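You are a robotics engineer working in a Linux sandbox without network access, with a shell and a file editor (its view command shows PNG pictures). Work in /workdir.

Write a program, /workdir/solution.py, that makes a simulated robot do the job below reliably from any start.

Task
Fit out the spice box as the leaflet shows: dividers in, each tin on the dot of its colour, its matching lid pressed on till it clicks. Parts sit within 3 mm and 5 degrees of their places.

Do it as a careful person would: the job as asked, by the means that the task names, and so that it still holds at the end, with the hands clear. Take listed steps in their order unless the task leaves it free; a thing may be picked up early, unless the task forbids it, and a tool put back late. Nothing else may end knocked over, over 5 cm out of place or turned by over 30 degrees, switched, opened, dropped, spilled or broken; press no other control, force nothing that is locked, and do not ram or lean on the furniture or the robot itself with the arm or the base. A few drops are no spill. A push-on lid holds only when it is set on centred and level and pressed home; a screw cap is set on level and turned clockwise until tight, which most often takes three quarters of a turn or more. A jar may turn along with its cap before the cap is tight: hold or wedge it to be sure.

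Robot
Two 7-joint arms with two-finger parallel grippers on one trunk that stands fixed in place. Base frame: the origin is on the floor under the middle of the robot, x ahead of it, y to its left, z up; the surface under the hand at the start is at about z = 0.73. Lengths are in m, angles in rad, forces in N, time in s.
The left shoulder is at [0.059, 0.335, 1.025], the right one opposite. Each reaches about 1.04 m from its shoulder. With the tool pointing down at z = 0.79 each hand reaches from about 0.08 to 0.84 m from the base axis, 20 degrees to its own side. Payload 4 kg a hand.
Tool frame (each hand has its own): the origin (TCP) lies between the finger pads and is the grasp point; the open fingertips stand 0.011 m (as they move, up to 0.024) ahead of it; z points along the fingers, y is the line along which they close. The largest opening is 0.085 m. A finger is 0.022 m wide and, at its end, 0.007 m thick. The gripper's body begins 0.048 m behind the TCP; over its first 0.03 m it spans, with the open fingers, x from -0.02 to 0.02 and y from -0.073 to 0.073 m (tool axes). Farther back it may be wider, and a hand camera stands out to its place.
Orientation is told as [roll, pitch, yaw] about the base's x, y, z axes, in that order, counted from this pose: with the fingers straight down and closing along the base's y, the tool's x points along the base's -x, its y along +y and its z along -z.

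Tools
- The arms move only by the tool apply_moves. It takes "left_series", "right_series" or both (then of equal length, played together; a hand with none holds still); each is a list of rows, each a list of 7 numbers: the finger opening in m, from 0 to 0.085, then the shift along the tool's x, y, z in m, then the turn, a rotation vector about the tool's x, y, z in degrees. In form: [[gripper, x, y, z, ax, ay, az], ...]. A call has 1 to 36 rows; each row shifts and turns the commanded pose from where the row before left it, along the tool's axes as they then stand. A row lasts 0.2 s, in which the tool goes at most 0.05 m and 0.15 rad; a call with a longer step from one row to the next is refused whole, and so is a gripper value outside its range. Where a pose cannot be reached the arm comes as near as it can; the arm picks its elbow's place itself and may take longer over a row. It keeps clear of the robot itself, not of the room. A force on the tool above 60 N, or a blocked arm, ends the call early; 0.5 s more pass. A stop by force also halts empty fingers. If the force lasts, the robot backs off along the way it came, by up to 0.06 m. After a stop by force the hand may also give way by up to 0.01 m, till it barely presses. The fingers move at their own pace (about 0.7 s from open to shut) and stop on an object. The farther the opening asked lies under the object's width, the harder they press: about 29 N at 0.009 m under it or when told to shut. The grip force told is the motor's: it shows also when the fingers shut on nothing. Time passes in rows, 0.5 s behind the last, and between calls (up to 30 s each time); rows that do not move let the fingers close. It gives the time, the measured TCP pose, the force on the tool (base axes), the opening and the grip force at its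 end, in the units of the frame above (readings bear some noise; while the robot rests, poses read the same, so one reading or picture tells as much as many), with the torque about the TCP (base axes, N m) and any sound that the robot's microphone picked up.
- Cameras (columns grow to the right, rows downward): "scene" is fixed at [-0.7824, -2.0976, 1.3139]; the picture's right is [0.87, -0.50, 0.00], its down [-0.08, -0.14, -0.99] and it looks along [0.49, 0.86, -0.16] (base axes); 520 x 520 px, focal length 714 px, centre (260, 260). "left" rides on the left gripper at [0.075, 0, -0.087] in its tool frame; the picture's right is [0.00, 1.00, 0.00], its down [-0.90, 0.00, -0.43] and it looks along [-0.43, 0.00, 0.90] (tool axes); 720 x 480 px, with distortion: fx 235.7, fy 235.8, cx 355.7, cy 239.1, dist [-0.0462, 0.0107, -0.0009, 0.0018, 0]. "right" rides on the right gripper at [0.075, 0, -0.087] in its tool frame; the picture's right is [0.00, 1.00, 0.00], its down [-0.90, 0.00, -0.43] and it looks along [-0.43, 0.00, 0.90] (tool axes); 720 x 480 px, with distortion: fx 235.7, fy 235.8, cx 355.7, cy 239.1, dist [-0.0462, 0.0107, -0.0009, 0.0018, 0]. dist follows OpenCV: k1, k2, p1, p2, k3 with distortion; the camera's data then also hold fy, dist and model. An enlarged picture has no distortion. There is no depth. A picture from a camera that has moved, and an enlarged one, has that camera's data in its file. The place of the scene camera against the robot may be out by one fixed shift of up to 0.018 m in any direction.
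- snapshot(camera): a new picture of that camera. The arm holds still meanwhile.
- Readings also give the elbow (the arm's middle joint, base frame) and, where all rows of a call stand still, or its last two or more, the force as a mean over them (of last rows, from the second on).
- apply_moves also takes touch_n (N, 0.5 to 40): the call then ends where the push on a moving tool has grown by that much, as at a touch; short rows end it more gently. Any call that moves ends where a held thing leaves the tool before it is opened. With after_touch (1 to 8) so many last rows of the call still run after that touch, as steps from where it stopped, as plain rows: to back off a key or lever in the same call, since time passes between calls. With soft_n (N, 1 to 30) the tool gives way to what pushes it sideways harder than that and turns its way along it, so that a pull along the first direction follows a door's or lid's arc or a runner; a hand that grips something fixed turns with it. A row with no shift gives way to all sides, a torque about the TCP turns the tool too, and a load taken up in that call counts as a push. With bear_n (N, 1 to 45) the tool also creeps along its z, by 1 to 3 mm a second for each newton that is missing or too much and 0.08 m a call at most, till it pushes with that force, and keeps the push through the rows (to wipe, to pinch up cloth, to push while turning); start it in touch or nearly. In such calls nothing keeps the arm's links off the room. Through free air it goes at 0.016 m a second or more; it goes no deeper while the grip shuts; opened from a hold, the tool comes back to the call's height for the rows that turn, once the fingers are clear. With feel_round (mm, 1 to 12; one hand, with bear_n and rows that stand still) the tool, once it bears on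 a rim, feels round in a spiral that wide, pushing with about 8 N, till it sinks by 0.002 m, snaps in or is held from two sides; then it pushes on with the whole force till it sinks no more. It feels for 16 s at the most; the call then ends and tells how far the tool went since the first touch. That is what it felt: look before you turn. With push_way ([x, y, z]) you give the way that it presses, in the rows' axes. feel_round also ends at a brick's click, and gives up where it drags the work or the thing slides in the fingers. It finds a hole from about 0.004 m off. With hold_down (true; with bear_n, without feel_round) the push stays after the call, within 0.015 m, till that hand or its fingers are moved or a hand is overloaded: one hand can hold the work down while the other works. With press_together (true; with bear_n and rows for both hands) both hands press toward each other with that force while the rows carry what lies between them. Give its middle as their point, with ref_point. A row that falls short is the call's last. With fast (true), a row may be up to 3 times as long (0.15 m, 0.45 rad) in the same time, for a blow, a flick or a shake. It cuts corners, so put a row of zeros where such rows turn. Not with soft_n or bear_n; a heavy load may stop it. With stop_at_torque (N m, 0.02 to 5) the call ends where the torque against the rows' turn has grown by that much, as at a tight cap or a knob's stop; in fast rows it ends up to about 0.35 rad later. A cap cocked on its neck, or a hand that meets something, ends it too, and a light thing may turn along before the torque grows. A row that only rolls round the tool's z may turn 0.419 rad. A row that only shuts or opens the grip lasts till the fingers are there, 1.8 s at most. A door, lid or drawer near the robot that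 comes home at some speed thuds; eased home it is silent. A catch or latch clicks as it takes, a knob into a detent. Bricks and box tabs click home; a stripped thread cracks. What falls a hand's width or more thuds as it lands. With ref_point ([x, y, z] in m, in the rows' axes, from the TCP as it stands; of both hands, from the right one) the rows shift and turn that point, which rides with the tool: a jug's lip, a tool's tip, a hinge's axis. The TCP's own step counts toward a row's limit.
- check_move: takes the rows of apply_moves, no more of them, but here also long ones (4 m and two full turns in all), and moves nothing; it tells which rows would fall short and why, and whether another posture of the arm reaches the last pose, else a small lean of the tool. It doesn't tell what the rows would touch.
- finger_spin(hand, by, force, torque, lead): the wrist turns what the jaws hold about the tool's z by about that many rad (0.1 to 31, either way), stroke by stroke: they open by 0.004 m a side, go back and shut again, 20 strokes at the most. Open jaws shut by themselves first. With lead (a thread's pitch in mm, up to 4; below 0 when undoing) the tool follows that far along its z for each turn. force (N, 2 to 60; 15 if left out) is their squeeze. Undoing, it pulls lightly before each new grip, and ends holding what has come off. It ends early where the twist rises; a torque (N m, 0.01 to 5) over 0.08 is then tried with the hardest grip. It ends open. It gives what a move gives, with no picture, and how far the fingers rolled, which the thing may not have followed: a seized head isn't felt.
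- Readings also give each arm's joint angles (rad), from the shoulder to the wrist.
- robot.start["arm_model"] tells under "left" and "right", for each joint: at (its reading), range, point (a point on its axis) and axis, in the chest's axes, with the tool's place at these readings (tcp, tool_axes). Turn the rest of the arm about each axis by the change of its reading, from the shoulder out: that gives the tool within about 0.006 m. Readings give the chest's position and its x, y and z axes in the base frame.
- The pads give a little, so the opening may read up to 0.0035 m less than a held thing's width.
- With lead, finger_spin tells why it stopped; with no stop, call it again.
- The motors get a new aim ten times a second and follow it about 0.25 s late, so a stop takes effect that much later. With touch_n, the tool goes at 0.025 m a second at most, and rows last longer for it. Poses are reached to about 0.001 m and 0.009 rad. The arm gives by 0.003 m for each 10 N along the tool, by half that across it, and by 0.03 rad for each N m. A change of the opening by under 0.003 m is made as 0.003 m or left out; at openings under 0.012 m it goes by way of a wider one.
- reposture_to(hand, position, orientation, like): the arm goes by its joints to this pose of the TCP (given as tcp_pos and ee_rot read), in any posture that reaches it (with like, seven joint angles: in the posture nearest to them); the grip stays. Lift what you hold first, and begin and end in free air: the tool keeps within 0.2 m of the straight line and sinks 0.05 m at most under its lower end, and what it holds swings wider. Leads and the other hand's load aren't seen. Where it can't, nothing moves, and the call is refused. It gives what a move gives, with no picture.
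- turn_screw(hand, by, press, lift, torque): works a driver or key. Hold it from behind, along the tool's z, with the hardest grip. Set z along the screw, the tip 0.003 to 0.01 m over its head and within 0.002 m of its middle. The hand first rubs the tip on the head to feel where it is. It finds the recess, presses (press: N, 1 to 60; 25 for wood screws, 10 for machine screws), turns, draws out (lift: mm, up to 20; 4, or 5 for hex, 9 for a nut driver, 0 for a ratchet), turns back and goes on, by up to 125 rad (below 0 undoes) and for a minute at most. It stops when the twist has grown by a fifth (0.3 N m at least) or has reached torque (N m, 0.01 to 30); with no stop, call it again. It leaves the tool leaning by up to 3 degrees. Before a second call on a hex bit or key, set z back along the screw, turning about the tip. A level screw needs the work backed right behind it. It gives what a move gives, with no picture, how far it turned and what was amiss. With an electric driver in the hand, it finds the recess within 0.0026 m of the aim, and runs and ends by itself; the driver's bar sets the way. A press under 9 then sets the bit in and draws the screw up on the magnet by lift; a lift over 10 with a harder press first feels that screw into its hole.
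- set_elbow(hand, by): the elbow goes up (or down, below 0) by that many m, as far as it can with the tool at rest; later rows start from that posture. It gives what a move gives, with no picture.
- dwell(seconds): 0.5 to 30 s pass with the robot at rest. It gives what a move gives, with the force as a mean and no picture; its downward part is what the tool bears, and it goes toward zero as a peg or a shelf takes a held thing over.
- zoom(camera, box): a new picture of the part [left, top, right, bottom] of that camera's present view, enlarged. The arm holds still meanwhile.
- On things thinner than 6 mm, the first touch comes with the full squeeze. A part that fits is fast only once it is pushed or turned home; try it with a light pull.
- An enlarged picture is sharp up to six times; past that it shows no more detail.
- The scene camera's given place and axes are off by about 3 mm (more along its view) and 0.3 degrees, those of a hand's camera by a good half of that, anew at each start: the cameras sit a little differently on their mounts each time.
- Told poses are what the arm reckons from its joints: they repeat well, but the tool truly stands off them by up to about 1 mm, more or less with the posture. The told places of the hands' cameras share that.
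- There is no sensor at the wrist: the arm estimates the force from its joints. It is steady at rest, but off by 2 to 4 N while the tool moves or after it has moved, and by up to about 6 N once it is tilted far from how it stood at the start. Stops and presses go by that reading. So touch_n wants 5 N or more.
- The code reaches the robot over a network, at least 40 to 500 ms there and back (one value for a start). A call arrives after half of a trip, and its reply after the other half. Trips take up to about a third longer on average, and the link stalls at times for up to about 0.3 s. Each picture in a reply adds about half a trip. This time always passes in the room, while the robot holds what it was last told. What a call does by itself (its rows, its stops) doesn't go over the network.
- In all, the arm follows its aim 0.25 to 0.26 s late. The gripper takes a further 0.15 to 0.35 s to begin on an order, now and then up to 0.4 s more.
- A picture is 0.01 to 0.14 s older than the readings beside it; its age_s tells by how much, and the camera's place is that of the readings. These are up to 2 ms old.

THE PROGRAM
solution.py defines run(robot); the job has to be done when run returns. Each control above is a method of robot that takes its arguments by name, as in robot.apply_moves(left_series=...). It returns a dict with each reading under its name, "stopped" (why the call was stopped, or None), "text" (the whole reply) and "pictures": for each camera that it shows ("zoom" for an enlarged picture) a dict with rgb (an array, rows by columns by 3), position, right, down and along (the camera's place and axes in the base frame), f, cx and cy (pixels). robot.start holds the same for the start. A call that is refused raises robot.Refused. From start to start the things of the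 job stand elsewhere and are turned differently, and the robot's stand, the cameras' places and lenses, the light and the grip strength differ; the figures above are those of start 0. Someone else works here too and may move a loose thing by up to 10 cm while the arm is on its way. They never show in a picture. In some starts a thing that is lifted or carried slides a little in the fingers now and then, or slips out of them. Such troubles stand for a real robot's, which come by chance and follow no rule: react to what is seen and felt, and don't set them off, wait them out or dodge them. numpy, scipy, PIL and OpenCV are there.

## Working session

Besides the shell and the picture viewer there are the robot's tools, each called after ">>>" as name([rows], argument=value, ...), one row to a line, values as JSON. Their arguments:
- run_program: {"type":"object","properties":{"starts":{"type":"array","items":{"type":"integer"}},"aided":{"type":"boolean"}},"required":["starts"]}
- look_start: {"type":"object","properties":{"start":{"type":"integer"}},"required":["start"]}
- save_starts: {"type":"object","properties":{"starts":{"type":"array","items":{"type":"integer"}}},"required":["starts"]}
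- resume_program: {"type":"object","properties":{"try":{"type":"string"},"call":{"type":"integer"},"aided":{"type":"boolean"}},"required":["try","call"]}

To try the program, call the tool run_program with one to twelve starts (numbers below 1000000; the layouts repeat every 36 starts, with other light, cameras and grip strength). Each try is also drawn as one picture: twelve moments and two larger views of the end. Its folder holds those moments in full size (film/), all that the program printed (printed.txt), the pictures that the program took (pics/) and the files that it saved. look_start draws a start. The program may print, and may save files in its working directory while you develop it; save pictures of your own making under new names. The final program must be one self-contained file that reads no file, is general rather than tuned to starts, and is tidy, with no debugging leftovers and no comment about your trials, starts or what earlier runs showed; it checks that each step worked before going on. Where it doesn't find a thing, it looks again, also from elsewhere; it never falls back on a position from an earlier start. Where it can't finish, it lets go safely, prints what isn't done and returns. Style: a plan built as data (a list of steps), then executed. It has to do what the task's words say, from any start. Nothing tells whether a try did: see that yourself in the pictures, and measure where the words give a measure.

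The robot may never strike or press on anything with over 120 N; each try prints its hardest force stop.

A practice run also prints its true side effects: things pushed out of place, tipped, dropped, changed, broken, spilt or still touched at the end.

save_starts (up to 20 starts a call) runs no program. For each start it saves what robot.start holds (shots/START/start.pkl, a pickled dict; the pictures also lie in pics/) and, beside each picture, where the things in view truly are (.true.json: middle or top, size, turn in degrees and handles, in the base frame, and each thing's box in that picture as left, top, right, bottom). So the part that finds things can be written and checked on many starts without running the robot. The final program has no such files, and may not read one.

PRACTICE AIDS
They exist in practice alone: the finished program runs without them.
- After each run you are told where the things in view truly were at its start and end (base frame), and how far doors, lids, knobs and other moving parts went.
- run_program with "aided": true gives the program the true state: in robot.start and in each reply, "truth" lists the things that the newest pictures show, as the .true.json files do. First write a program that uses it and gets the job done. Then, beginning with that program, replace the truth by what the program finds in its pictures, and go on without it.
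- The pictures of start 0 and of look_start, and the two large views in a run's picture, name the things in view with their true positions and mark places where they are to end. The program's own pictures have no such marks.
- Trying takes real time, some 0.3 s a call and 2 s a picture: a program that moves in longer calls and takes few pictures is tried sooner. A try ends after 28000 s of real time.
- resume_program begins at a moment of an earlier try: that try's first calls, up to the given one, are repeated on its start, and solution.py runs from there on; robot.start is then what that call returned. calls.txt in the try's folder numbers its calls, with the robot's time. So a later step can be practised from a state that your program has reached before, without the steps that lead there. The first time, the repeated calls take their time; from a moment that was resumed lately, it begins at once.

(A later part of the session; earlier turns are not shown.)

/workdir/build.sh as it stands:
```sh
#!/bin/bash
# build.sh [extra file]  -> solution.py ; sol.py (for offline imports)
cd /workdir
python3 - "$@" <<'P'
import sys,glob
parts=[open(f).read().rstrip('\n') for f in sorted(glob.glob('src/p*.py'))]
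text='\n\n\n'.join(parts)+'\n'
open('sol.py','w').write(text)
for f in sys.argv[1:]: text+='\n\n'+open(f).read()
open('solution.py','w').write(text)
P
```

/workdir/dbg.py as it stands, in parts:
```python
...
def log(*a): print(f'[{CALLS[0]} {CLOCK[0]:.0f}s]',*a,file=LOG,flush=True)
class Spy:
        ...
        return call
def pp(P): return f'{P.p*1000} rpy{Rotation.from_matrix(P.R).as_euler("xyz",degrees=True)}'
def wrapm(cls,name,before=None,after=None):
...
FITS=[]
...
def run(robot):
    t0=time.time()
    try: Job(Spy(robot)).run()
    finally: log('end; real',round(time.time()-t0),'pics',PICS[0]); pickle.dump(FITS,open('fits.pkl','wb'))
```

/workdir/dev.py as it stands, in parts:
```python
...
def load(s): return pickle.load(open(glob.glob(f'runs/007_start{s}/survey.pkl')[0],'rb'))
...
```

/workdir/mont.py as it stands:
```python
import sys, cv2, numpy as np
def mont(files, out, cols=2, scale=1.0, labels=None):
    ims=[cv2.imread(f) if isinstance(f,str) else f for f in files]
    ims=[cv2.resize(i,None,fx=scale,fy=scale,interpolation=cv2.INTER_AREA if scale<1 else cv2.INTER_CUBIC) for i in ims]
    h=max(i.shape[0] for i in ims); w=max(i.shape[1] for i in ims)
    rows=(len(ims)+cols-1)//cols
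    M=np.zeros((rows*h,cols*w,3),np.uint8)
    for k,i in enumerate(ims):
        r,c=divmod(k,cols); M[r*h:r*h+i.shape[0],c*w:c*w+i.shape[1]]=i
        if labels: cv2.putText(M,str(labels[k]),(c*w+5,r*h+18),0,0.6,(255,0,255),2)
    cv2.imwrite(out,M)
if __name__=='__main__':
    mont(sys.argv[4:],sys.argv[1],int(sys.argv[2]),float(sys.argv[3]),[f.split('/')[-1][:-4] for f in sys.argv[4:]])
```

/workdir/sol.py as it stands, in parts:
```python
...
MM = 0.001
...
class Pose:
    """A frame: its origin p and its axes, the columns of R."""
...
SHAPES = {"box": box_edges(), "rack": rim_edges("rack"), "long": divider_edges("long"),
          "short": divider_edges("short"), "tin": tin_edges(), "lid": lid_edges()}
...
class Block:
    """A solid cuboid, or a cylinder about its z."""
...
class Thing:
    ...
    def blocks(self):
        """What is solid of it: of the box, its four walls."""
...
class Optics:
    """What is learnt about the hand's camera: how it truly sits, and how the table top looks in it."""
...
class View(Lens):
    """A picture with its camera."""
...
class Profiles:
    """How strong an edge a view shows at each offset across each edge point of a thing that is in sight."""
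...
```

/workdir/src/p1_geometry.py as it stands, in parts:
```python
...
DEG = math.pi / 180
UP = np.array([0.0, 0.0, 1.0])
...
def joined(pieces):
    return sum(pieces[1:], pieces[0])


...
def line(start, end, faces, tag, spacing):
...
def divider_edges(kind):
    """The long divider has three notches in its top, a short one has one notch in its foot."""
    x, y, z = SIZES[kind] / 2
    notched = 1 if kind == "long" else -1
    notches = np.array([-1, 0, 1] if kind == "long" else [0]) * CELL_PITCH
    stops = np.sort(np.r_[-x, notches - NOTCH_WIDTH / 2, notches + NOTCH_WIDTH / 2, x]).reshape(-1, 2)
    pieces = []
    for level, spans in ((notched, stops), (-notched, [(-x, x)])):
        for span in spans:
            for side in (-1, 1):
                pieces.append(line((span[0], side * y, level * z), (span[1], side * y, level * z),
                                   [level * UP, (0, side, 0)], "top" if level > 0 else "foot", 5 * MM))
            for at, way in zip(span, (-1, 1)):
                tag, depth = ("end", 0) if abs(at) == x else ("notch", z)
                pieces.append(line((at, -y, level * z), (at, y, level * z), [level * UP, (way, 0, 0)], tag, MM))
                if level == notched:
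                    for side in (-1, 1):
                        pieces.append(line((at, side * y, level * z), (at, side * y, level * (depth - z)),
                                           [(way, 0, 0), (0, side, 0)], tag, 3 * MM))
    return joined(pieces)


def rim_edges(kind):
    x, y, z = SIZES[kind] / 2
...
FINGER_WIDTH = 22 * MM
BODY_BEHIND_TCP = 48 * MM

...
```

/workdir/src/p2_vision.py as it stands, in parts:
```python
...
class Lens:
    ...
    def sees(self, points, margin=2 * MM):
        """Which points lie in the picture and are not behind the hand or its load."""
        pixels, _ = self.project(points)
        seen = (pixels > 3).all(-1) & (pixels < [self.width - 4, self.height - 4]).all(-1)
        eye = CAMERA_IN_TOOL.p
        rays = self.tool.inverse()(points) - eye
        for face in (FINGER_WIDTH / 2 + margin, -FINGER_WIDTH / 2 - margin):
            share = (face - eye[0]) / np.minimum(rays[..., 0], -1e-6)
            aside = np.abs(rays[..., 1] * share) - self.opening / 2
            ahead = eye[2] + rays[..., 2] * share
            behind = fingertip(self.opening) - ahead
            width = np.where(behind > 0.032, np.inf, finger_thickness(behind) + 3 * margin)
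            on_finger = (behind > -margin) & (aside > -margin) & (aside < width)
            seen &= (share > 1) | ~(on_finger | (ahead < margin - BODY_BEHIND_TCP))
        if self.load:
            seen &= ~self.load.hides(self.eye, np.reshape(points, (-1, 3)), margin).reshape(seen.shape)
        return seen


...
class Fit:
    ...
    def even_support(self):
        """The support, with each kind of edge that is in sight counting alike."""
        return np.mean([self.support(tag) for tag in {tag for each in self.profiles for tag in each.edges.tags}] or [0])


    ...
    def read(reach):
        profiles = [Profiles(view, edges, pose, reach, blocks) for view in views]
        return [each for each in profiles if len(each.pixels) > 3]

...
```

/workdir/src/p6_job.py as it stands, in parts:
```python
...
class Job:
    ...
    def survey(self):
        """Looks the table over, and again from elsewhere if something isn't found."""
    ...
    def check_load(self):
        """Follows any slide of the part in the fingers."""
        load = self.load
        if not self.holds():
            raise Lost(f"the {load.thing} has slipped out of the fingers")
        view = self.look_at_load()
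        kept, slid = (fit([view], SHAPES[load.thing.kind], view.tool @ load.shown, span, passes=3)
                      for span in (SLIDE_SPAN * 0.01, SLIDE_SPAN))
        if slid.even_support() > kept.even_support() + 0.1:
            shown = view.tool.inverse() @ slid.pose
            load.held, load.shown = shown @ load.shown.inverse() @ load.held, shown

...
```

```bash
cd /workdir && cat > rf.py <<'E'
# replay helper: python3 rf.py RUNDIR out.png pic[:k] ...
import sys,glob,json,pickle,os
os.environ['OMP_NUM_THREADS']='1'
import numpy as np,cv2
from sol import *
from mont import mont
np.set_printoptions(precision=2,suppress=True,linewidth=200)
def picfiles(run): return [f for f in sorted(glob.glob(run+'/pics/*.png'),key=lambda f:(int(os.path.basename(f).split('_')[0]),f)) if not os.path.basename(f).startswith('000_')]
def picture(f):
    d=json.load(open(f[:-4]+'.json')); d={k:(np.array(v) if isinstance(v,list) else v) for k,v in d.items()}
    d['rgb']=cv2.imread(f)[...,::-1].copy(); return d
def fits(run): return pickle.load(open(run+'/fits.pkl','rb'))
def view_of(run,F):
    o=Optics(Pose(*F['mount']),F['table']); v=View(picture(picfiles(run)[F['pic']]),F['opening'],o)
    if F['load']: v.load=Block(Pose(*F['load'][:2]),F['load'][2],F['load'][3])
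    return v
def others_of(F): return [Thing(k,Pose(p,R),c) for k,p,R,c in F['others']]
def draw(im,v,edges,pose,col,blocks=()):
    pr=Profiles(v,edges,pose,MM,blocks)
    for u in pr.pixels: cv2.circle(im,(int(u[0]*16),int(u[1]*16)),24,col,-1,cv2.LINE_AA,4)
if __name__=='__main__':
    run=sys.argv[1]; FF=fits(run); ims=[]
    for a in sys.argv[3:]:
        n,*k=map(int,a.split(':')); F=[f for f in FF if f['pic']==n][k[0] if k else -1]
        v=view_of(run,F); im=v.data['rgb'][...,::-1].copy(); bl=[b for t in others_of(F) for b in t.blocks()]
        draw(im,v,SHAPES[F['kind']],Pose(*F['pose']),(255,0,255),bl); draw(im,v,SHAPES[F['kind']],Pose(*F['out']),(0,255,0),bl); ims.append(im)
    mont(ims,sys.argv[2],2 if len(ims)<5 else 3,1.0 if len(ims)<5 else 0.8,sys.argv[3:])
E
cat runs/011_start1/pics/040_zoom.json | head -c 900; python3 rf.py runs/011_start1 view/a.png 26 27 29 30
```

```text
{"position": [0.5643, 0.2884, 0.9399], "right": [1.0, 0.0018, 0.0016], "down": [0.0009, -0.9023, 0.431], "along": [0.0022, -0.431, -0.9023], "f": 328.6, "cx": 356.6, "cy": 351.1, "age_s": 0.045}
```

View /workdir/view/a.png

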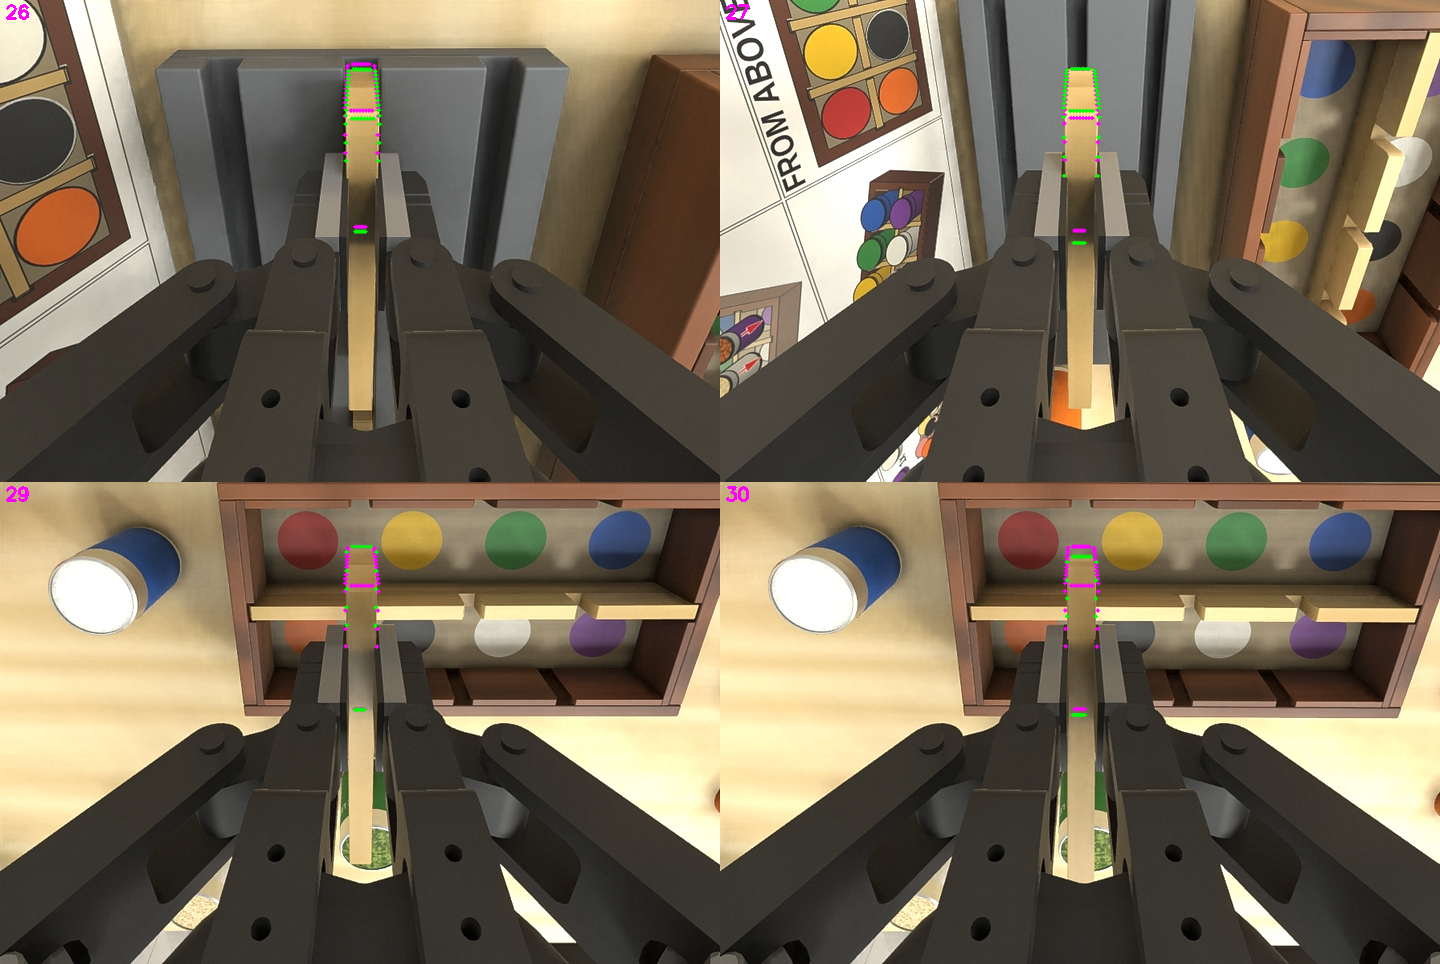

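```bash
cd /workdir && python3 - <<'E'
import json,glob
d=json.load(open(glob.glob('shots/11/pics/*left.true.json')[0]))
print(json.dumps(d)[:900])
for f in glob.glob('shots/11/pics/*.true.json')+glob.glob('shots/18/pics/*.true.json'):
    d=json.load(open(f)); d=d if isinstance(d,list) else d.get('things')
    for t in d:
        if 'divider' in t['name']: print(f[-22:],t)
E
```

```text
{"time_s": 0.0, "things": [{"name": "spice box", "centre": [0.561, 0.3, 0.754], "size": [0.248, 0.132, 0.048], "yaw": -90.0, "tilt": 0, "foot_top_z": [0.73, 0.778], "box": [154, 254, 305, 325]}, {"name": "long divider", "centre": [0.681, 0.3, 0.754], "size": [0.231, 0.008, 0.032], "yaw": -90.0, "tilt": 0, "foot_top_z": [0.738, 0.77], "box": [193, 329, 303, 342]}, {"name": "short divider", "centre": [0.721, 0.374, 0.754], "size": [0.115, 0.008, 0.032], "yaw": -90.0, "tilt": 0, "foot_top_z": [0.738, 0.77], "box": [259, 343, 312, 355]}, {"name": "short divider", "centre": [0.704, 0.136, 0.734], "size": [0.115, 0.008, 0.032], "yaw": 179.0, "tilt": 90, "foot_top_z": [0.73, 0.738], "box": [170, 313, 194, 347]}, {"name": "short divider", "centre": [0.761, 0.3, 0.754], "size": [0.115, 0.008, 0.032], "yaw": -90.0, "tilt": 0, "foot_top_z": [0.738, 0.77], "box": [254, 355, 282, 366]}, {"name": "red
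cs/000_scene.true.json {'name': 'long divider', 'centre': [0.681, 0.3, 0.754], 'size': [0.231, 0.008, 0.032], 'yaw': -90.0, 'tilt': 0, 'foot_top_z': [0.738, 0.77], 'box': [348, 218, 390, 282]}
cs/000_scene.true.json {'name': 'short divider', 'centre': [0.721, 0.374, 0.754], 'size': [0.115, 0.008, 0.032], 'yaw': -90.0, 'tilt': 0, 'foot_top_z': [0.738, 0.77], 'box': [363, 215, 385, 249]}
cs/000_scene.true.json {'name': 'short divider', 'centre': [0.704, 0.136, 0.734], 'size': [0.115, 0.008, 0.032], 'yaw': 179.0, 'tilt': 90, 'foot_top_z': [0.73, 0.738], 'box': [375, 289, 442, 306]}
cs/000_scene.true.json {'name': 'short divider', 'centre': [0.761, 0.3, 0.754], 'size': [0.115, 0.008, 0.032], 'yaw': -90.0, 'tilt': 0, 'foot_top_z': [0.738, 0.77], 'box': [391, 227, 418, 264]}
cs/000_right.true.json {'name': 'long divider', 'centre': [0.681, 0.3, 0.754], 'size': [0.231, 0.008, 0.032], 'yaw': -90.0, 'tilt': 0, 'foot_top_z': [0.738, 0.77], 'box': [419, 320, 531, 333]}
cs/000_right.true.json {'name': 'short divider', 'centre': [0.721, 0.374, 0.754], 'size': [0.115, 0.008, 0.032], 'yaw': -90.0, 'tilt': 0, 'foot_top_z': [0.738, 0.77], 'box': [504, 333, 532, 344]}
cs/000_right.true.json {'name': 'short divider', 'centre': [0.704, 0.136, 0.734], 'size': [0.115, 0.008, 0.032], 'yaw': 179.0, 'tilt': 90, 'foot_top_z': [0.73, 0.738], 'box': [387, 305, 407, 346]}
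cs/000_right.true.json {'name': 'short divider', 'centre': [0.761, 0.3, 0.754], 'size': [0.115, 0.008, 0.032], 'yaw': -90.0, 'tilt': 0, 'foot_top_z': [0.738, 0.77], 'box': [440, 347, 455, 358]}
ics/000_left.true.json {'name': 'long divider', 'centre': [0.681, 0.3, 0.754], 'size': [0.231, 0.008, 0.032], 'yaw': -90.0, 'tilt': 0, 'foot_top_z': [0.738, 0.77], 'box': [193, 329, 303, 342]}
ics/000_left.true.json {'name': 'short divider', 'centre': [0.721, 0.374, 0.754], 'size': [0.115, 0.008, 0.032], 'yaw': -90.0, 'tilt': 0, 'foot_top_z': [0.738, 0.77], 'box': [259, 343, 312, 355]}
ics/000_left.true.json {'name': 'short divider', 'centre': [0.704, 0.136, 0.734], 'size': [0.115, 0.008, 0.032], 'yaw': 179.0, 'tilt': 90, 'foot_top_z': [0.73, 0.738], 'box': [170, 313, 194, 347]}
ics/000_left.true.json {'name': 'short divider', 'centre': [0.761, 0.3, 0.754], 'size': [0.115, 0.008, 0.032], 'yaw': -90.0, 'tilt': 0, 'foot_top_z': [0.738, 0.77], 'box': [254, 355, 282, 366]}
cs/000_scene.true.json {'name': 'long divider', 'centre': [0.697, 0.317, 0.734], 'size': [0.231, 0.008, 0.032], 'yaw': -90.0, 'tilt': 90, 'foot_top_z': [0.73, 0.738], 'box': [334, 302, 367, 325]}
cs/000_scene.true.json {'name': 'short divider', 'centre': [0.745, 0.721, 0.746], 'size': [0.115, 0.008, 0.032], 'yaw': -94.0, 'tilt': 0, 'foot_top_z': [0.73, 0.762], 'box': [278, 255, 292, 270]}
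cs/000_scene.true.json {'name': 'short divider', 'centre': [0.749, 0.594, 0.746], 'size': [0.115, 0.008, 0.032], 'yaw': -130.0, 'tilt': 0, 'foot_top_z': [0.73, 0.762], 'box': [296, 263, 309, 277]}
cs/000_scene.true.json {'name': 'short divider', 'centre': [0.486, 0.403, 0.746], 'size': [0.115, 0.008, 0.032], 'yaw': -123.0, 'tilt': 0, 'foot_top_z': [0.73, 0.762], 'box': [229, 287, 245, 314]}
cs/000_right.true.json {'name': 'long divider', 'centre': [0.697, 0.317, 0.734], 'size': [0.231, 0.008, 0.032], 'yaw': -90.0, 'tilt': 90, 'foot_top_z': [0.73, 0.738], 'box': [413, 313, 441, 325]}
cs/000_right.true.json {'name': 'short divider', 'centre': [0.745, 0.721, 0.746], 'size': [0.115, 0.008, 0.032], 'yaw': -94.0, 'tilt': 0, 'foot_top_z': [0.73, 0.762], 'box': [594, 328, 653, 343]}
cs/000_right.true.json {'name': 'short divider', 'centre': [0.749, 0.594, 0.746], 'size': [0.115, 0.008, 0.032], 'yaw': -130.0, 'tilt': 0, 'foot_top_z': [0.73, 0.762], 'box': [557, 325, 590, 354]}
cs/000_right.true.json {'name': 'short divider', 'centre': [0.486, 0.403, 0.746], 'size': [0.115, 0.008, 0.032], 'yaw': -123.0, 'tilt': 0, 'foot_top_z': [0.73, 0.762], 'box': [506, 220, 557, 259]}
ics/000_left.true.json {'name': 'long divider', 'centre': [0.697, 0.317, 0.734], 'size': [0.231, 0.008, 0.032], 'yaw': -90.0, 'tilt': 90, 'foot_top_z': [0.73, 0.738], 'box': [193, 277, 306, 293]}
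ics/000_left.true.json {'name': 'short divider', 'centre': [0.745, 0.721, 0.746], 'size': [0.115, 0.008, 0.032], 'yaw': -94.0, 'tilt': 0, 'foot_top_z': [0.73, 0.762], 'box': [414, 300, 438, 314]}
ics/000_left.true.json {'name': 'short divider', 'centre': [0.749, 0.594, 0.746], 'size': [0.115, 0.008, 0.032], 'yaw': -130.0, 'tilt': 0, 'foot_top_z': [0.73, 0.762], 'box': [361, 289, 405, 328]}
ics/000_left.true.json {'name': 'short divider', 'centre': [0.486, 0.403, 0.746], 'size': [0.115, 0.008, 0.032], 'yaw': -123.0, 'tilt': 0, 'foot_top_z': [0.73, 0.762], 'box': [235, 160, 307, 207]}
```

```bash
cd /workdir && python3 - <<'E'
import re
p='src/p1_geometry.py'; s=open(p).read()
old=s[s.index("            for at, way in zip(span, (-1, 1)):"):s.index("    return joined(pieces)\n\n\ndef rim_edges")]
new='''            for at, way in zip(span, (-1, 1)):
                tag, depth = ("end", 0) if abs(at) == x else ("notch", z)
                wall = -UP if tag == "notch" and level < 0 else (way, 0, 0)
                pieces.append(line((at, -y, level * z), (at, y, level * z), [level * UP, wall], tag, MM))
                if level == notched:
                    for side in (-1, 1):
                        pieces.append(line((at, side * y, level * z), (at, side * y, level * (depth - z)),
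                                           [wall, (0, side, 0)], tag, 3 * MM))
'''
s=s.replace(old,new); open(p,'w').write(s)
p='src/p2_vision.py'; s=open(p).read()
s=s.replace("(ahead < margin - BODY_BEHIND_TCP))","(ahead < -BODY_BEHIND_TCP))"); open(p,'w').write(s)
p='src/p1_geometry.py'; s=open(p).read()
s=s.replace("BODY_BEHIND_TCP = 48 * MM","BODY_BEHIND_TCP = 52 * MM"); open(p,'w').write(s)
p='src/p6_job.py'; s=open(p).read()
s=s.replace("if slid.even_support() > kept.even_support() + 0.1:","if slid.even_support() > kept.even_support() + 0.3:"); open(p,'w').write(s)
p='dbg.py'; s=open(p).read()
s=s.replace("            return d\n","""            if d.get('truth'): spy_truth(d)
            return d
""")
s=s.replace("def pp(P)","""JOB=[None]; SEEN={}; TRUTH=[]
def spy_truth(d):
    j=JOB[0]; T=d['truth']; T=T if isinstance(T,list) else sum(T.values(),[])
    TRUTH.append((PICS[0]-1,T))
    held=None
    if j and j.load:
        P=j.hand.pose@j.load.held; c=[t for t in T if j.load.thing.kind in t['name']]
        if c:
            held=min(c,key=lambda t:np.linalg.norm(t['centre']-P.p))
            log(f'      TRUE held {held["name"]} off(tool) {j.hand.pose.R.T@(held["centre"]-P.p)*1000} tilt {held["tilt"]}/{P.tilt/DEG:.1f} yaw {held["yaw"]}/{P.yaw/DEG:.1f}')
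    for t in T:
        if 'divider' in t['name']: continue
        o=SEEN.get(t['name']); SEEN[t['name']]=None if t is held else t
        if o and t is not held and (np.linalg.norm(np.subtract(o['centre'],t['centre']))>.0016 or o['tilt']!=t['tilt']): log(f'      TRUE MOVED {t["name"]} {o["centre"]}->{t["centre"]} tilt {t["tilt"]} yaw {o["yaw"]}->{t["yaw"]}')
def pp(P)""")
s=s.replace("try: Job(Spy(robot)).run()","try: JOB[0]=Job(Spy(robot)); JOB[0].run()").replace("pickle.dump(FITS,open('fits.pkl','wb'))","pickle.dump(FITS,open('fits.pkl','wb')); pickle.dump(TRUTH,open('truth.pkl','wb'))")
open(p,'w').write(s)
E
./build.sh dbg.py; python3 - <<'E'
import pickle
p=pickle.load(open('/workdir/runs/007_start1/survey.pkl','rb'))
print(type(p[0]['truth']), p[0]['truth'][0])
E
```

```text
<class 'list'> {'name': 'spice box', 'centre': [0.565, 0.29, 0.754], 'size': [0.248, 0.132, 0.048], 'yaw': -90.0, 'tilt': 0, 'foot_top_z': [0.73, 0.778]}
```

>>> run_program(starts=[1], aided=true)

```text
start 1: the program ran to its end; ended at 802 s after 549 calls; force stops 0; side effects: none; picture: runs/012_start1/film.png
truly, at the start (base frame, m): spice box middle [0.565, 0.29, 0.754], turned -90.0 degrees; long divider middle [0.681, 0.3, 0.754], turned -90.0 degrees; short divider middle [0.721, 0.374, 0.754], turned -90.0 degrees; short divider middle [0.721, 0.226, 0.754], turned -90.0 degrees; short divider middle [0.729, 0.05, 0.746], turned 81.0 degrees; red tin middle [0.618, 0.582, 0.759], turned 154.0 degrees; yellow tin middle [0.593, 0.676, 0.759], turned 32.0 degrees; green tin middle [0.403, 0.34, 0.759], turned 145.0 degrees; blue tin middle [0.577, 0.478, 0.759], turned -97.0 degrees; orange tin middle [0.74, 0.482, 0.759], turned 100.0 degrees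; black tin middle [0.324, 0.673, 0.759], turned -100.0 degrees; white tin middle [0.339, 0.461, 0.759], turned -27.0 degrees; purple tin middle [0.498, 0.665, 0.759], turned -157.0 degrees; red lid middle [0.494, 0.069, 0.737], turned 23.0 degrees; yellow lid middle [0.626, 0.109, 0.737], turned -117.0 degrees; green lid middle [0.633, -0.086, 0.737], turned 143.0 degrees
truly, at the end (base frame, m): spice box middle [0.565, 0.29, 0.754], turned -90.0 degrees; long divider middle [0.565, 0.29, 0.762], turned -90.0 degrees; short divider middle [0.565, 0.29, 0.762], turned 0.0 degrees; short divider middle [0.565, 0.348, 0.762], turned 0.0 degrees; short divider middle [0.565, 0.233, 0.762], turned -180.0 degrees; red tin middle [0.593, 0.377, 0.775], turned -161.0 degrees; green tin middle [0.594, 0.262, 0.775], turned -170.0 degrees; blue tin middle [0.593, 0.204, 0.775], turned -97.0 degrees; orange tin middle [0.536, 0.378, 0.775], turned 86.0 degrees; black tin middle [0.536, 0.319, 0.775], turned 155.0 degrees; purple tin middle [0.536, 0.203, 0.775], turned 172.0 degrees; red lid middle [0.593, 0.377, 0.801], turned 99.0 degrees; green lid middle [0.594, 0.262, 0.801], turned 144.0 degrees; blue lid middle [0.593, 0.204, 0.801], turned 142.0 degrees; orange lid middle [0.536, 0.378, 0.801], turned -39.0 degrees; black lid middle [0.536, 0.319, 0.801], turned 174.0 degrees
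```

```bash
cd /workdir && L=runs/012_start1/log.txt; grep -E "MISPL|SETB|NEWS|end;|MOVED" $L | cut -c1-170; grep -v cand $L | sed -n '/== blue tin/,/== green tin/p;/== blue lid/,/== green lid/p' | cut -c1-170
```

```text
[65 108s]    MISPLACED long divider 2.74 [ 1.49 -0.01  1.38]
[86 138s]    MISPLACED short divider 2.68 [0.02 0.3  1.04]
[108 171s]    MISPLACED short divider 2.19 [0.41 0.26 0.6 ]
[132 211s]    MISPLACED short divider 2.16 [-0.12  1.24  1.15]
[153 239s]    MISPLACED blue tin 0.35 [-0.1  -0.34  0.  ]
[174 268s]    MISPLACED green tin 0.55 [-0.36 -0.41  0.  ]
[197 300s]    MISPLACED yellow tin 0.06 [ 0.05 -0.04  0.  ]
[219 330s]    MISPLACED red tin 0.69 [ 0.52 -0.44  0.  ]
[241 360s]    MISPLACED purple tin 0.90 [0.9  0.02 0.  ]
[263 391s]    MISPLACED white tin 0.65 [0.33 0.56 0.  ]
[283 422s]    MISPLACED black tin 0.32 [0.17 0.27 0.  ]
[304 456s]    MISPLACED orange tin 0.35 [0.21 0.27 0.  ]
[331 499s]    NEWS apply_moves ['heard: snap']
[334 502s]    MISPLACED blue lid 1.08 [ 0.15 -1.07 -0.  ]
[361 543s]    NEWS apply_moves ['heard: snap']
[364 546s]    MISPLACED green lid 1.07 [-0.8  -0.71 -0.  ]
[389 581s]    NEWS apply_moves ['heard: snap']
[392 584s]    MISPLACED yellow lid 0.79 [ 0.6  -0.52 -0.  ]
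[422 627s]    NEWS apply_moves ['heard: snap']
[425 630s]    MISPLACED red lid 1.42 [ 1.29 -0.61 -0.  ]
[452 669s]    NEWS apply_moves ['heard: snap']
[455 672s]    MISPLACED purple lid 0.83 [ 0.8  -0.22 -0.  ]
[481 709s]    NEWS apply_moves ['heard: snap']
[484 712s]    MISPLACED white lid 0.70 [ 0.59  0.38 -0.  ]
[515 756s]    NEWS apply_moves ['heard: snap']
[518 759s]    MISPLACED black lid 0.90 [ 0.83 -0.37 -0.  ]
[546 798s]    NEWS apply_moves ['heard: snap']
[549 801s]    MISPLACED orange lid 0.64 [-0.2  0.6 -0. ]
[549 801s] end; real 360 pics 139
[132 211s] == blue tin
[133 211s]    choice 42 cost 0.0 at [575.7  477.26 790.43] ang [-165.    0.    0.] open 58
[135 214s]    fit sight tin pic43 d=[-0.26 -0.63  0.  ] r=[0. 0. 0.] sup=0.72 top=0.65 even=0.82 n=184
[137 217s]    settle n=1 err=0.90 dz=0.4
[138 220s]    lower 60 touched=False went=60.0 drift=[-0.3  0. ] F=[ 0.8 -1.  -0.8] w=58.4/58.0
[139 222s]    grip 30 -> 42.1
[140 222s]       TRUE held blue tin off(tool) [1.6  0.02 0.  ] tilt 0/0.1 yaw -97.0/-164.9
[140 222s]    fit learn_load tin pic44 d=[0.   0.3  0.56] r=[-0.   -0.24  0.  ] sup=0.85 top=0.81 even=0.90 n=192
[141 224s]       TRUE held blue tin off(tool) [  0.71  -0.58 -15.41] tilt 0/0.0 yaw -97.0/-164.9
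[142 225s]       TRUE held blue tin off(tool) [  2.14  -0.03 -86.91] tilt 0/0.0 yaw -97.0/-164.9
[143 225s]       TRUE held blue tin off(tool) [ 0.74 -0.47 -0.11] tilt 0/0.0 yaw -98.0/-165.1
[143 225s]    fit <genexpr> tin pic45 d=[-0.11 -0.    0.11] r=[-0.    0.12  0.  ] sup=0.88 top=0.84 even=0.92 n=192
[143 225s]    fit <genexpr> tin pic45 d=[-0.12 -0.02  0.14] r=[0.   0.11 0.  ] sup=0.89 top=0.85 even=0.92 n=192
[144 225s]       TRUE held blue tin off(tool) [ 1.04 -0.04 -0.21] tilt 0/0.0 yaw -98.0/-165.3
[144 225s]    choice 20 cost 0.5 at [593.14 203.66 807.53] ang [-164.7    -0.      0.11] open 50
[145 228s]       TRUE held red tin off(tool) [ 68.01 -91.03  99.92] tilt 0/0.0 yaw 154.0/-165.3
[146 228s]       TRUE held blue tin off(tool) [ 1.61 -0.12 -0.71] tilt 0/0.1 yaw -97.0/-164.8
[146 228s]    fit sight box pic46 d=[0.27 0.42 0.  ] r=[ 0.    0.   -0.08] sup=0.98 top=0.96 even=0.98 n=283
[147 228s]       TRUE held blue tin off(tool) [ 1.12 -0.76 -0.31] tilt 0/0.0 yaw -97.0/-164.8
[147 228s]    fit <genexpr> tin pic47 d=[ 0.05 -0.   -0.07] r=[-0.    0.01  0.  ] sup=0.85 top=0.80 even=0.90 n=192
[147 228s]    fit <genexpr> tin pic47 d=[ 0.03 -0.06 -0.04] r=[ 0. -0.  0.] sup=0.84 top=0.79 even=0.89 n=192
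[148 230s]       TRUE held blue tin off(tool) [ 1.94 -0.33 64.5 ] tilt 0/0.0 yaw -97.0/-164.8
[148 230s]    settle n=0 err=0.22 dz=-0.1
[149 235s]       TRUE held blue tin off(tool) [ 1.41 -0.71 35.89] tilt 0/0.2 yaw -97.0/-164.8
[149 235s]    lower 40 touched=True went=36.3 drift=[ 0.  -0.1] F=[-0.3 -1.1 -0.4] w=42.1/30.0
[150 236s]       TRUE held blue tin off(tool) [ 1.51 -0.91 -0.41] tilt 0/0.2 yaw -97.0/-164.8
[150 236s]    grip 50 -> 50.8
[153 239s]    fit sight tin pic48 d=[ 0.3  -0.18  0.  ] r=[0. 0. 0.] sup=0.75 top=0.72 even=0.84 n=171
[153 239s]    MISPLACED blue tin 0.35 [-0.1  -0.34  0.  ]
[153 239s] == green tin
[304 456s] == blue lid
[305 456s]    choice 40 cost 0.0 at [333.08 208.74 753.48] ang [150.   0.   0.] open 64
[307 464s]    fit sight lid pic91 d=[0.41 0.32 0.  ] r=[0. 0. 0.] sup=0.89 top=1.00 even=0.80 n=111
[308 465s]    settle n=0 err=0.87 dz=0.4
[309 469s]    lower 60 touched=False went=60.5 drift=[0.3 0. ] F=[ 1.1 -1.2 -0.2] w=64.4/64.2
[310 470s]    grip 36 -> 48.1
[311 470s]       TRUE held red lid off(tool) [208.95  42.26  -1.63] tilt 0/0.1 yaw 23.0/150.1
[311 470s]    fit learn_load lid pic92 d=[-0.34  0.32  0.67] r=[ 0.   -0.55 -0.  ] sup=0.97 top=0.96 even=0.97 n=119
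[312 472s]       TRUE held red lid off(tool) [208.75  41.76  -1.44] tilt 0/0.0 yaw 23.0/150.1
[313 473s]       TRUE held red lid off(tool) [209.32  41.14  14.05] tilt 0/0.2 yaw 23.0/150.0
[314 473s]       TRUE held red lid off(tool) [209.64  41.17  99.27] tilt 0/0.1 yaw 23.0/150.1
[314 473s]    fit <genexpr> lid pic93 d=[ 0.   -0.   -0.05] r=[ 0.  -0.1 -0. ] sup=0.96 top=0.96 even=0.96 n=119
[314 473s]    fit <genexpr> lid pic93 d=[ 0.04 -0.02 -0.11] r=[ 0.  -0.2 -0. ] sup=0.97 top=0.96 even=0.97 n=118
[315 473s]       TRUE held red lid off(tool) [209.86  40.86  98.78] tilt 0/0.0 yaw 23.0/150.1
[315 473s]    choice 14 cost 1.0 at [593.   203.4  817.78] ang [-134.68    0.     -0.4 ] open 56
[316 478s]       TRUE held red lid off(tool) [209.86  40.86  98.78] tilt 0/0.0 yaw 23.0/150.1
[317 478s]       TRUE held yellow lid off(tool) [-41.96  89.21 163.92] tilt 0/0.3 yaw -117.0/-135.0
[317 478s]    fit sight tin pic94 d=[0.31 0.16 0.  ] r=[0. 0. 0.] sup=0.77 top=0.70 even=0.85 n=144
[318 478s]       TRUE held yellow lid off(tool) [-41.95  89.4  164.3 ] tilt 0/0.0 yaw -117.0/-135.0
[318 478s]    fit <genexpr> lid pic95 d=[-0.   -0.   -0.06] r=[ 0.   -0.16 -0.  ] sup=0.94 top=0.92 even=0.96 n=119
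[318 478s]    fit <genexpr> lid pic95 d=[ 0.11 -0.04 -0.24] r=[ 0.   -0.48 -0.  ] sup=0.92 top=0.88 even=0.94 n=118
[319 480s]       TRUE held yellow lid off(tool) [-41.92  89.43 164.31] tilt 0/0.0 yaw -117.0/-135.0
[320 481s]       TRUE held yellow lid off(tool) [-42.47  89.7   79.82] tilt 0/0.3 yaw -117.0/-135.0
[320 481s]    settle n=1 err=0.41 dz=-0.0
[321 484s]       TRUE held yellow lid off(tool) [-43.32  90.24  79.05] tilt 0/0.2 yaw -117.0/-134.5
[321 484s]    lower 18 touched=True went=14.3 drift=[ 0.6 -0.2] F=[-0.2 -0.6 -0.2] w=48.1/36.2
[322 486s]       TRUE held yellow lid off(tool) [-43.67  89.63  64.75] tilt 0/0.2 yaw -117.0/-134.5
[322 486s]    grip 56 -> 56.4
[326 492s]       press tip [592.35 203.4  813.42] F [ 0.4 -1.4 -1.5]
[326 492s]    settle n=0 err=0.45 dz=-0.5
[327 494s]    lower 9 touched=True went=5.7 drift=[ 0.7 -0.1] F=[-0.1 -1.2 -0.1] w=0.0/0.0
[328 495s]       press tip [592.97 203.32 807.42] F [-0.2 -1.5  5.4]
[329 497s]       press tip [593.31 203.09 807.22] F [-1.1 -1.   9.9]
[330 498s]       press tip [593.34 202.99 807.12] F [-0.1 -1.2 14. ]
[331 499s]    NEWS apply_moves ['heard: snap']
[331 499s]       press tip [593.04 202.99 806.22] F [-1.5 -1.  17.4]
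[334 502s]    fit sight lid pic96 d=[ 0.34 -0.32  0.  ] r=[0. 0. 0.] sup=0.89 top=0.97 even=0.82 n=111
[334 502s]    MISPLACED blue lid 1.08 [ 0.15 -1.07 -0.  ]
[334 502s] == green lid
```

View /workdir/runs/012_start1/film.png

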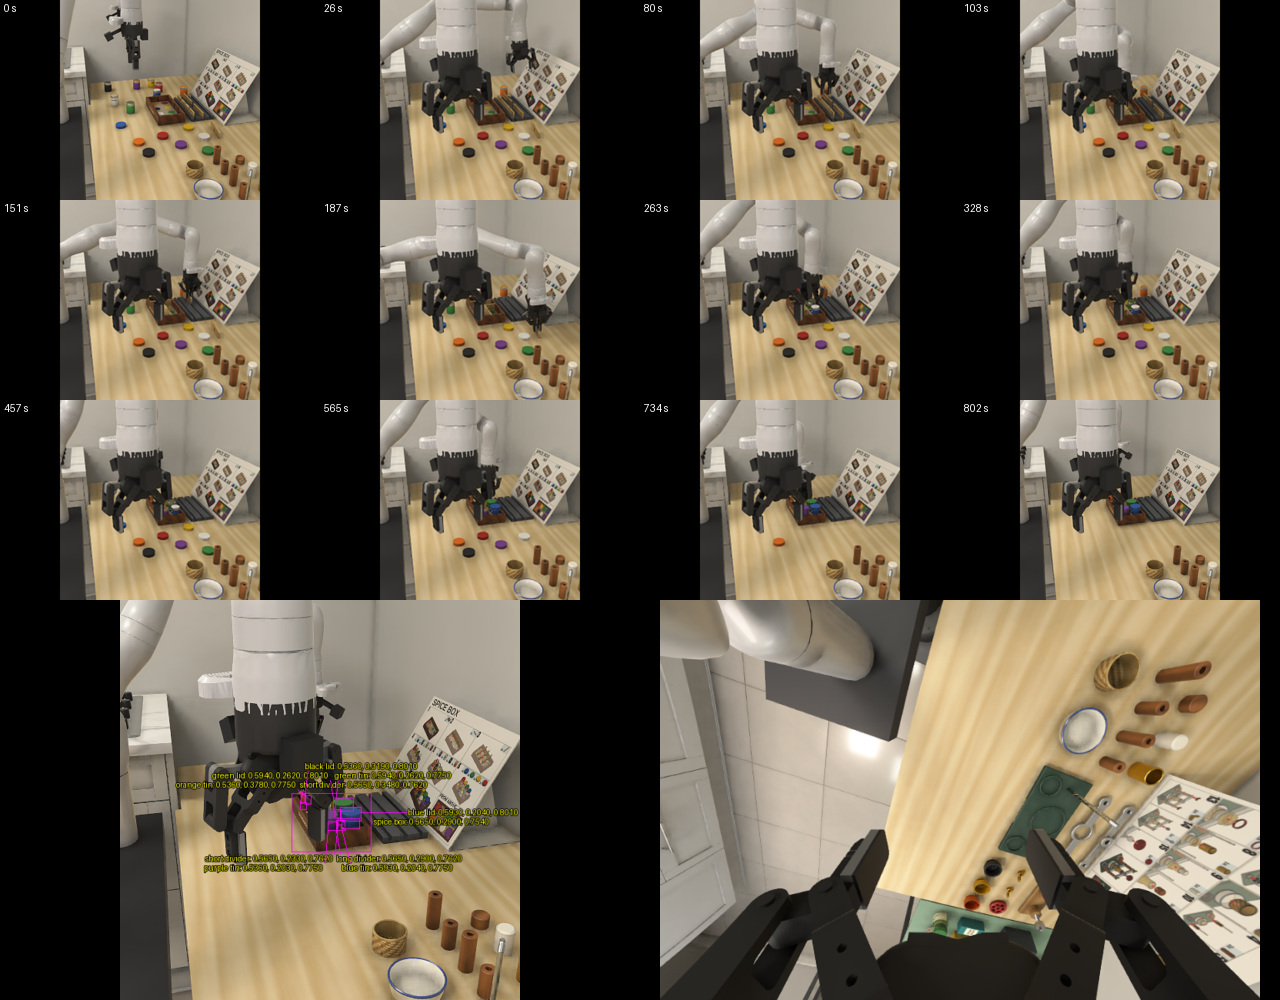

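```bash
cd /workdir && sed -i "s/if d.get('truth'): spy_truth(d)/if d.get('truth') and d.get('pictures'): spy_truth(d)/" dbg.py && python3 - <<'E'
p='/workdir/dbg.py'; s=open(p).read()
s=s.replace("            log(f'      TRUE held","            if np.linalg.norm(held['centre']-P.p)>.045: held=None\n            else: log(f'      TRUE held")
open(p,'w').write(s)
E
./build.sh dbg.py
cat > ls.sh <<'E'
#!/bin/bash
# summary of logs
for d in "$@"; do L=$d/log.txt; echo "## $d snaps=$(grep -c 'heard: snap' $L) $(grep 'end;' $L) worst=$(grep MISPLACED $L | grep -v divider | awk '{print $6}' | sort -n | tail -1)"; grep -E "SETB|NEWS|MOVED|park|found False" $L | grep -v "heard: snap'\]" | cut -c1-${W:-200} | head -${N:-8}; done
E
chmod +x ls.sh
```

```text
(no output)
```

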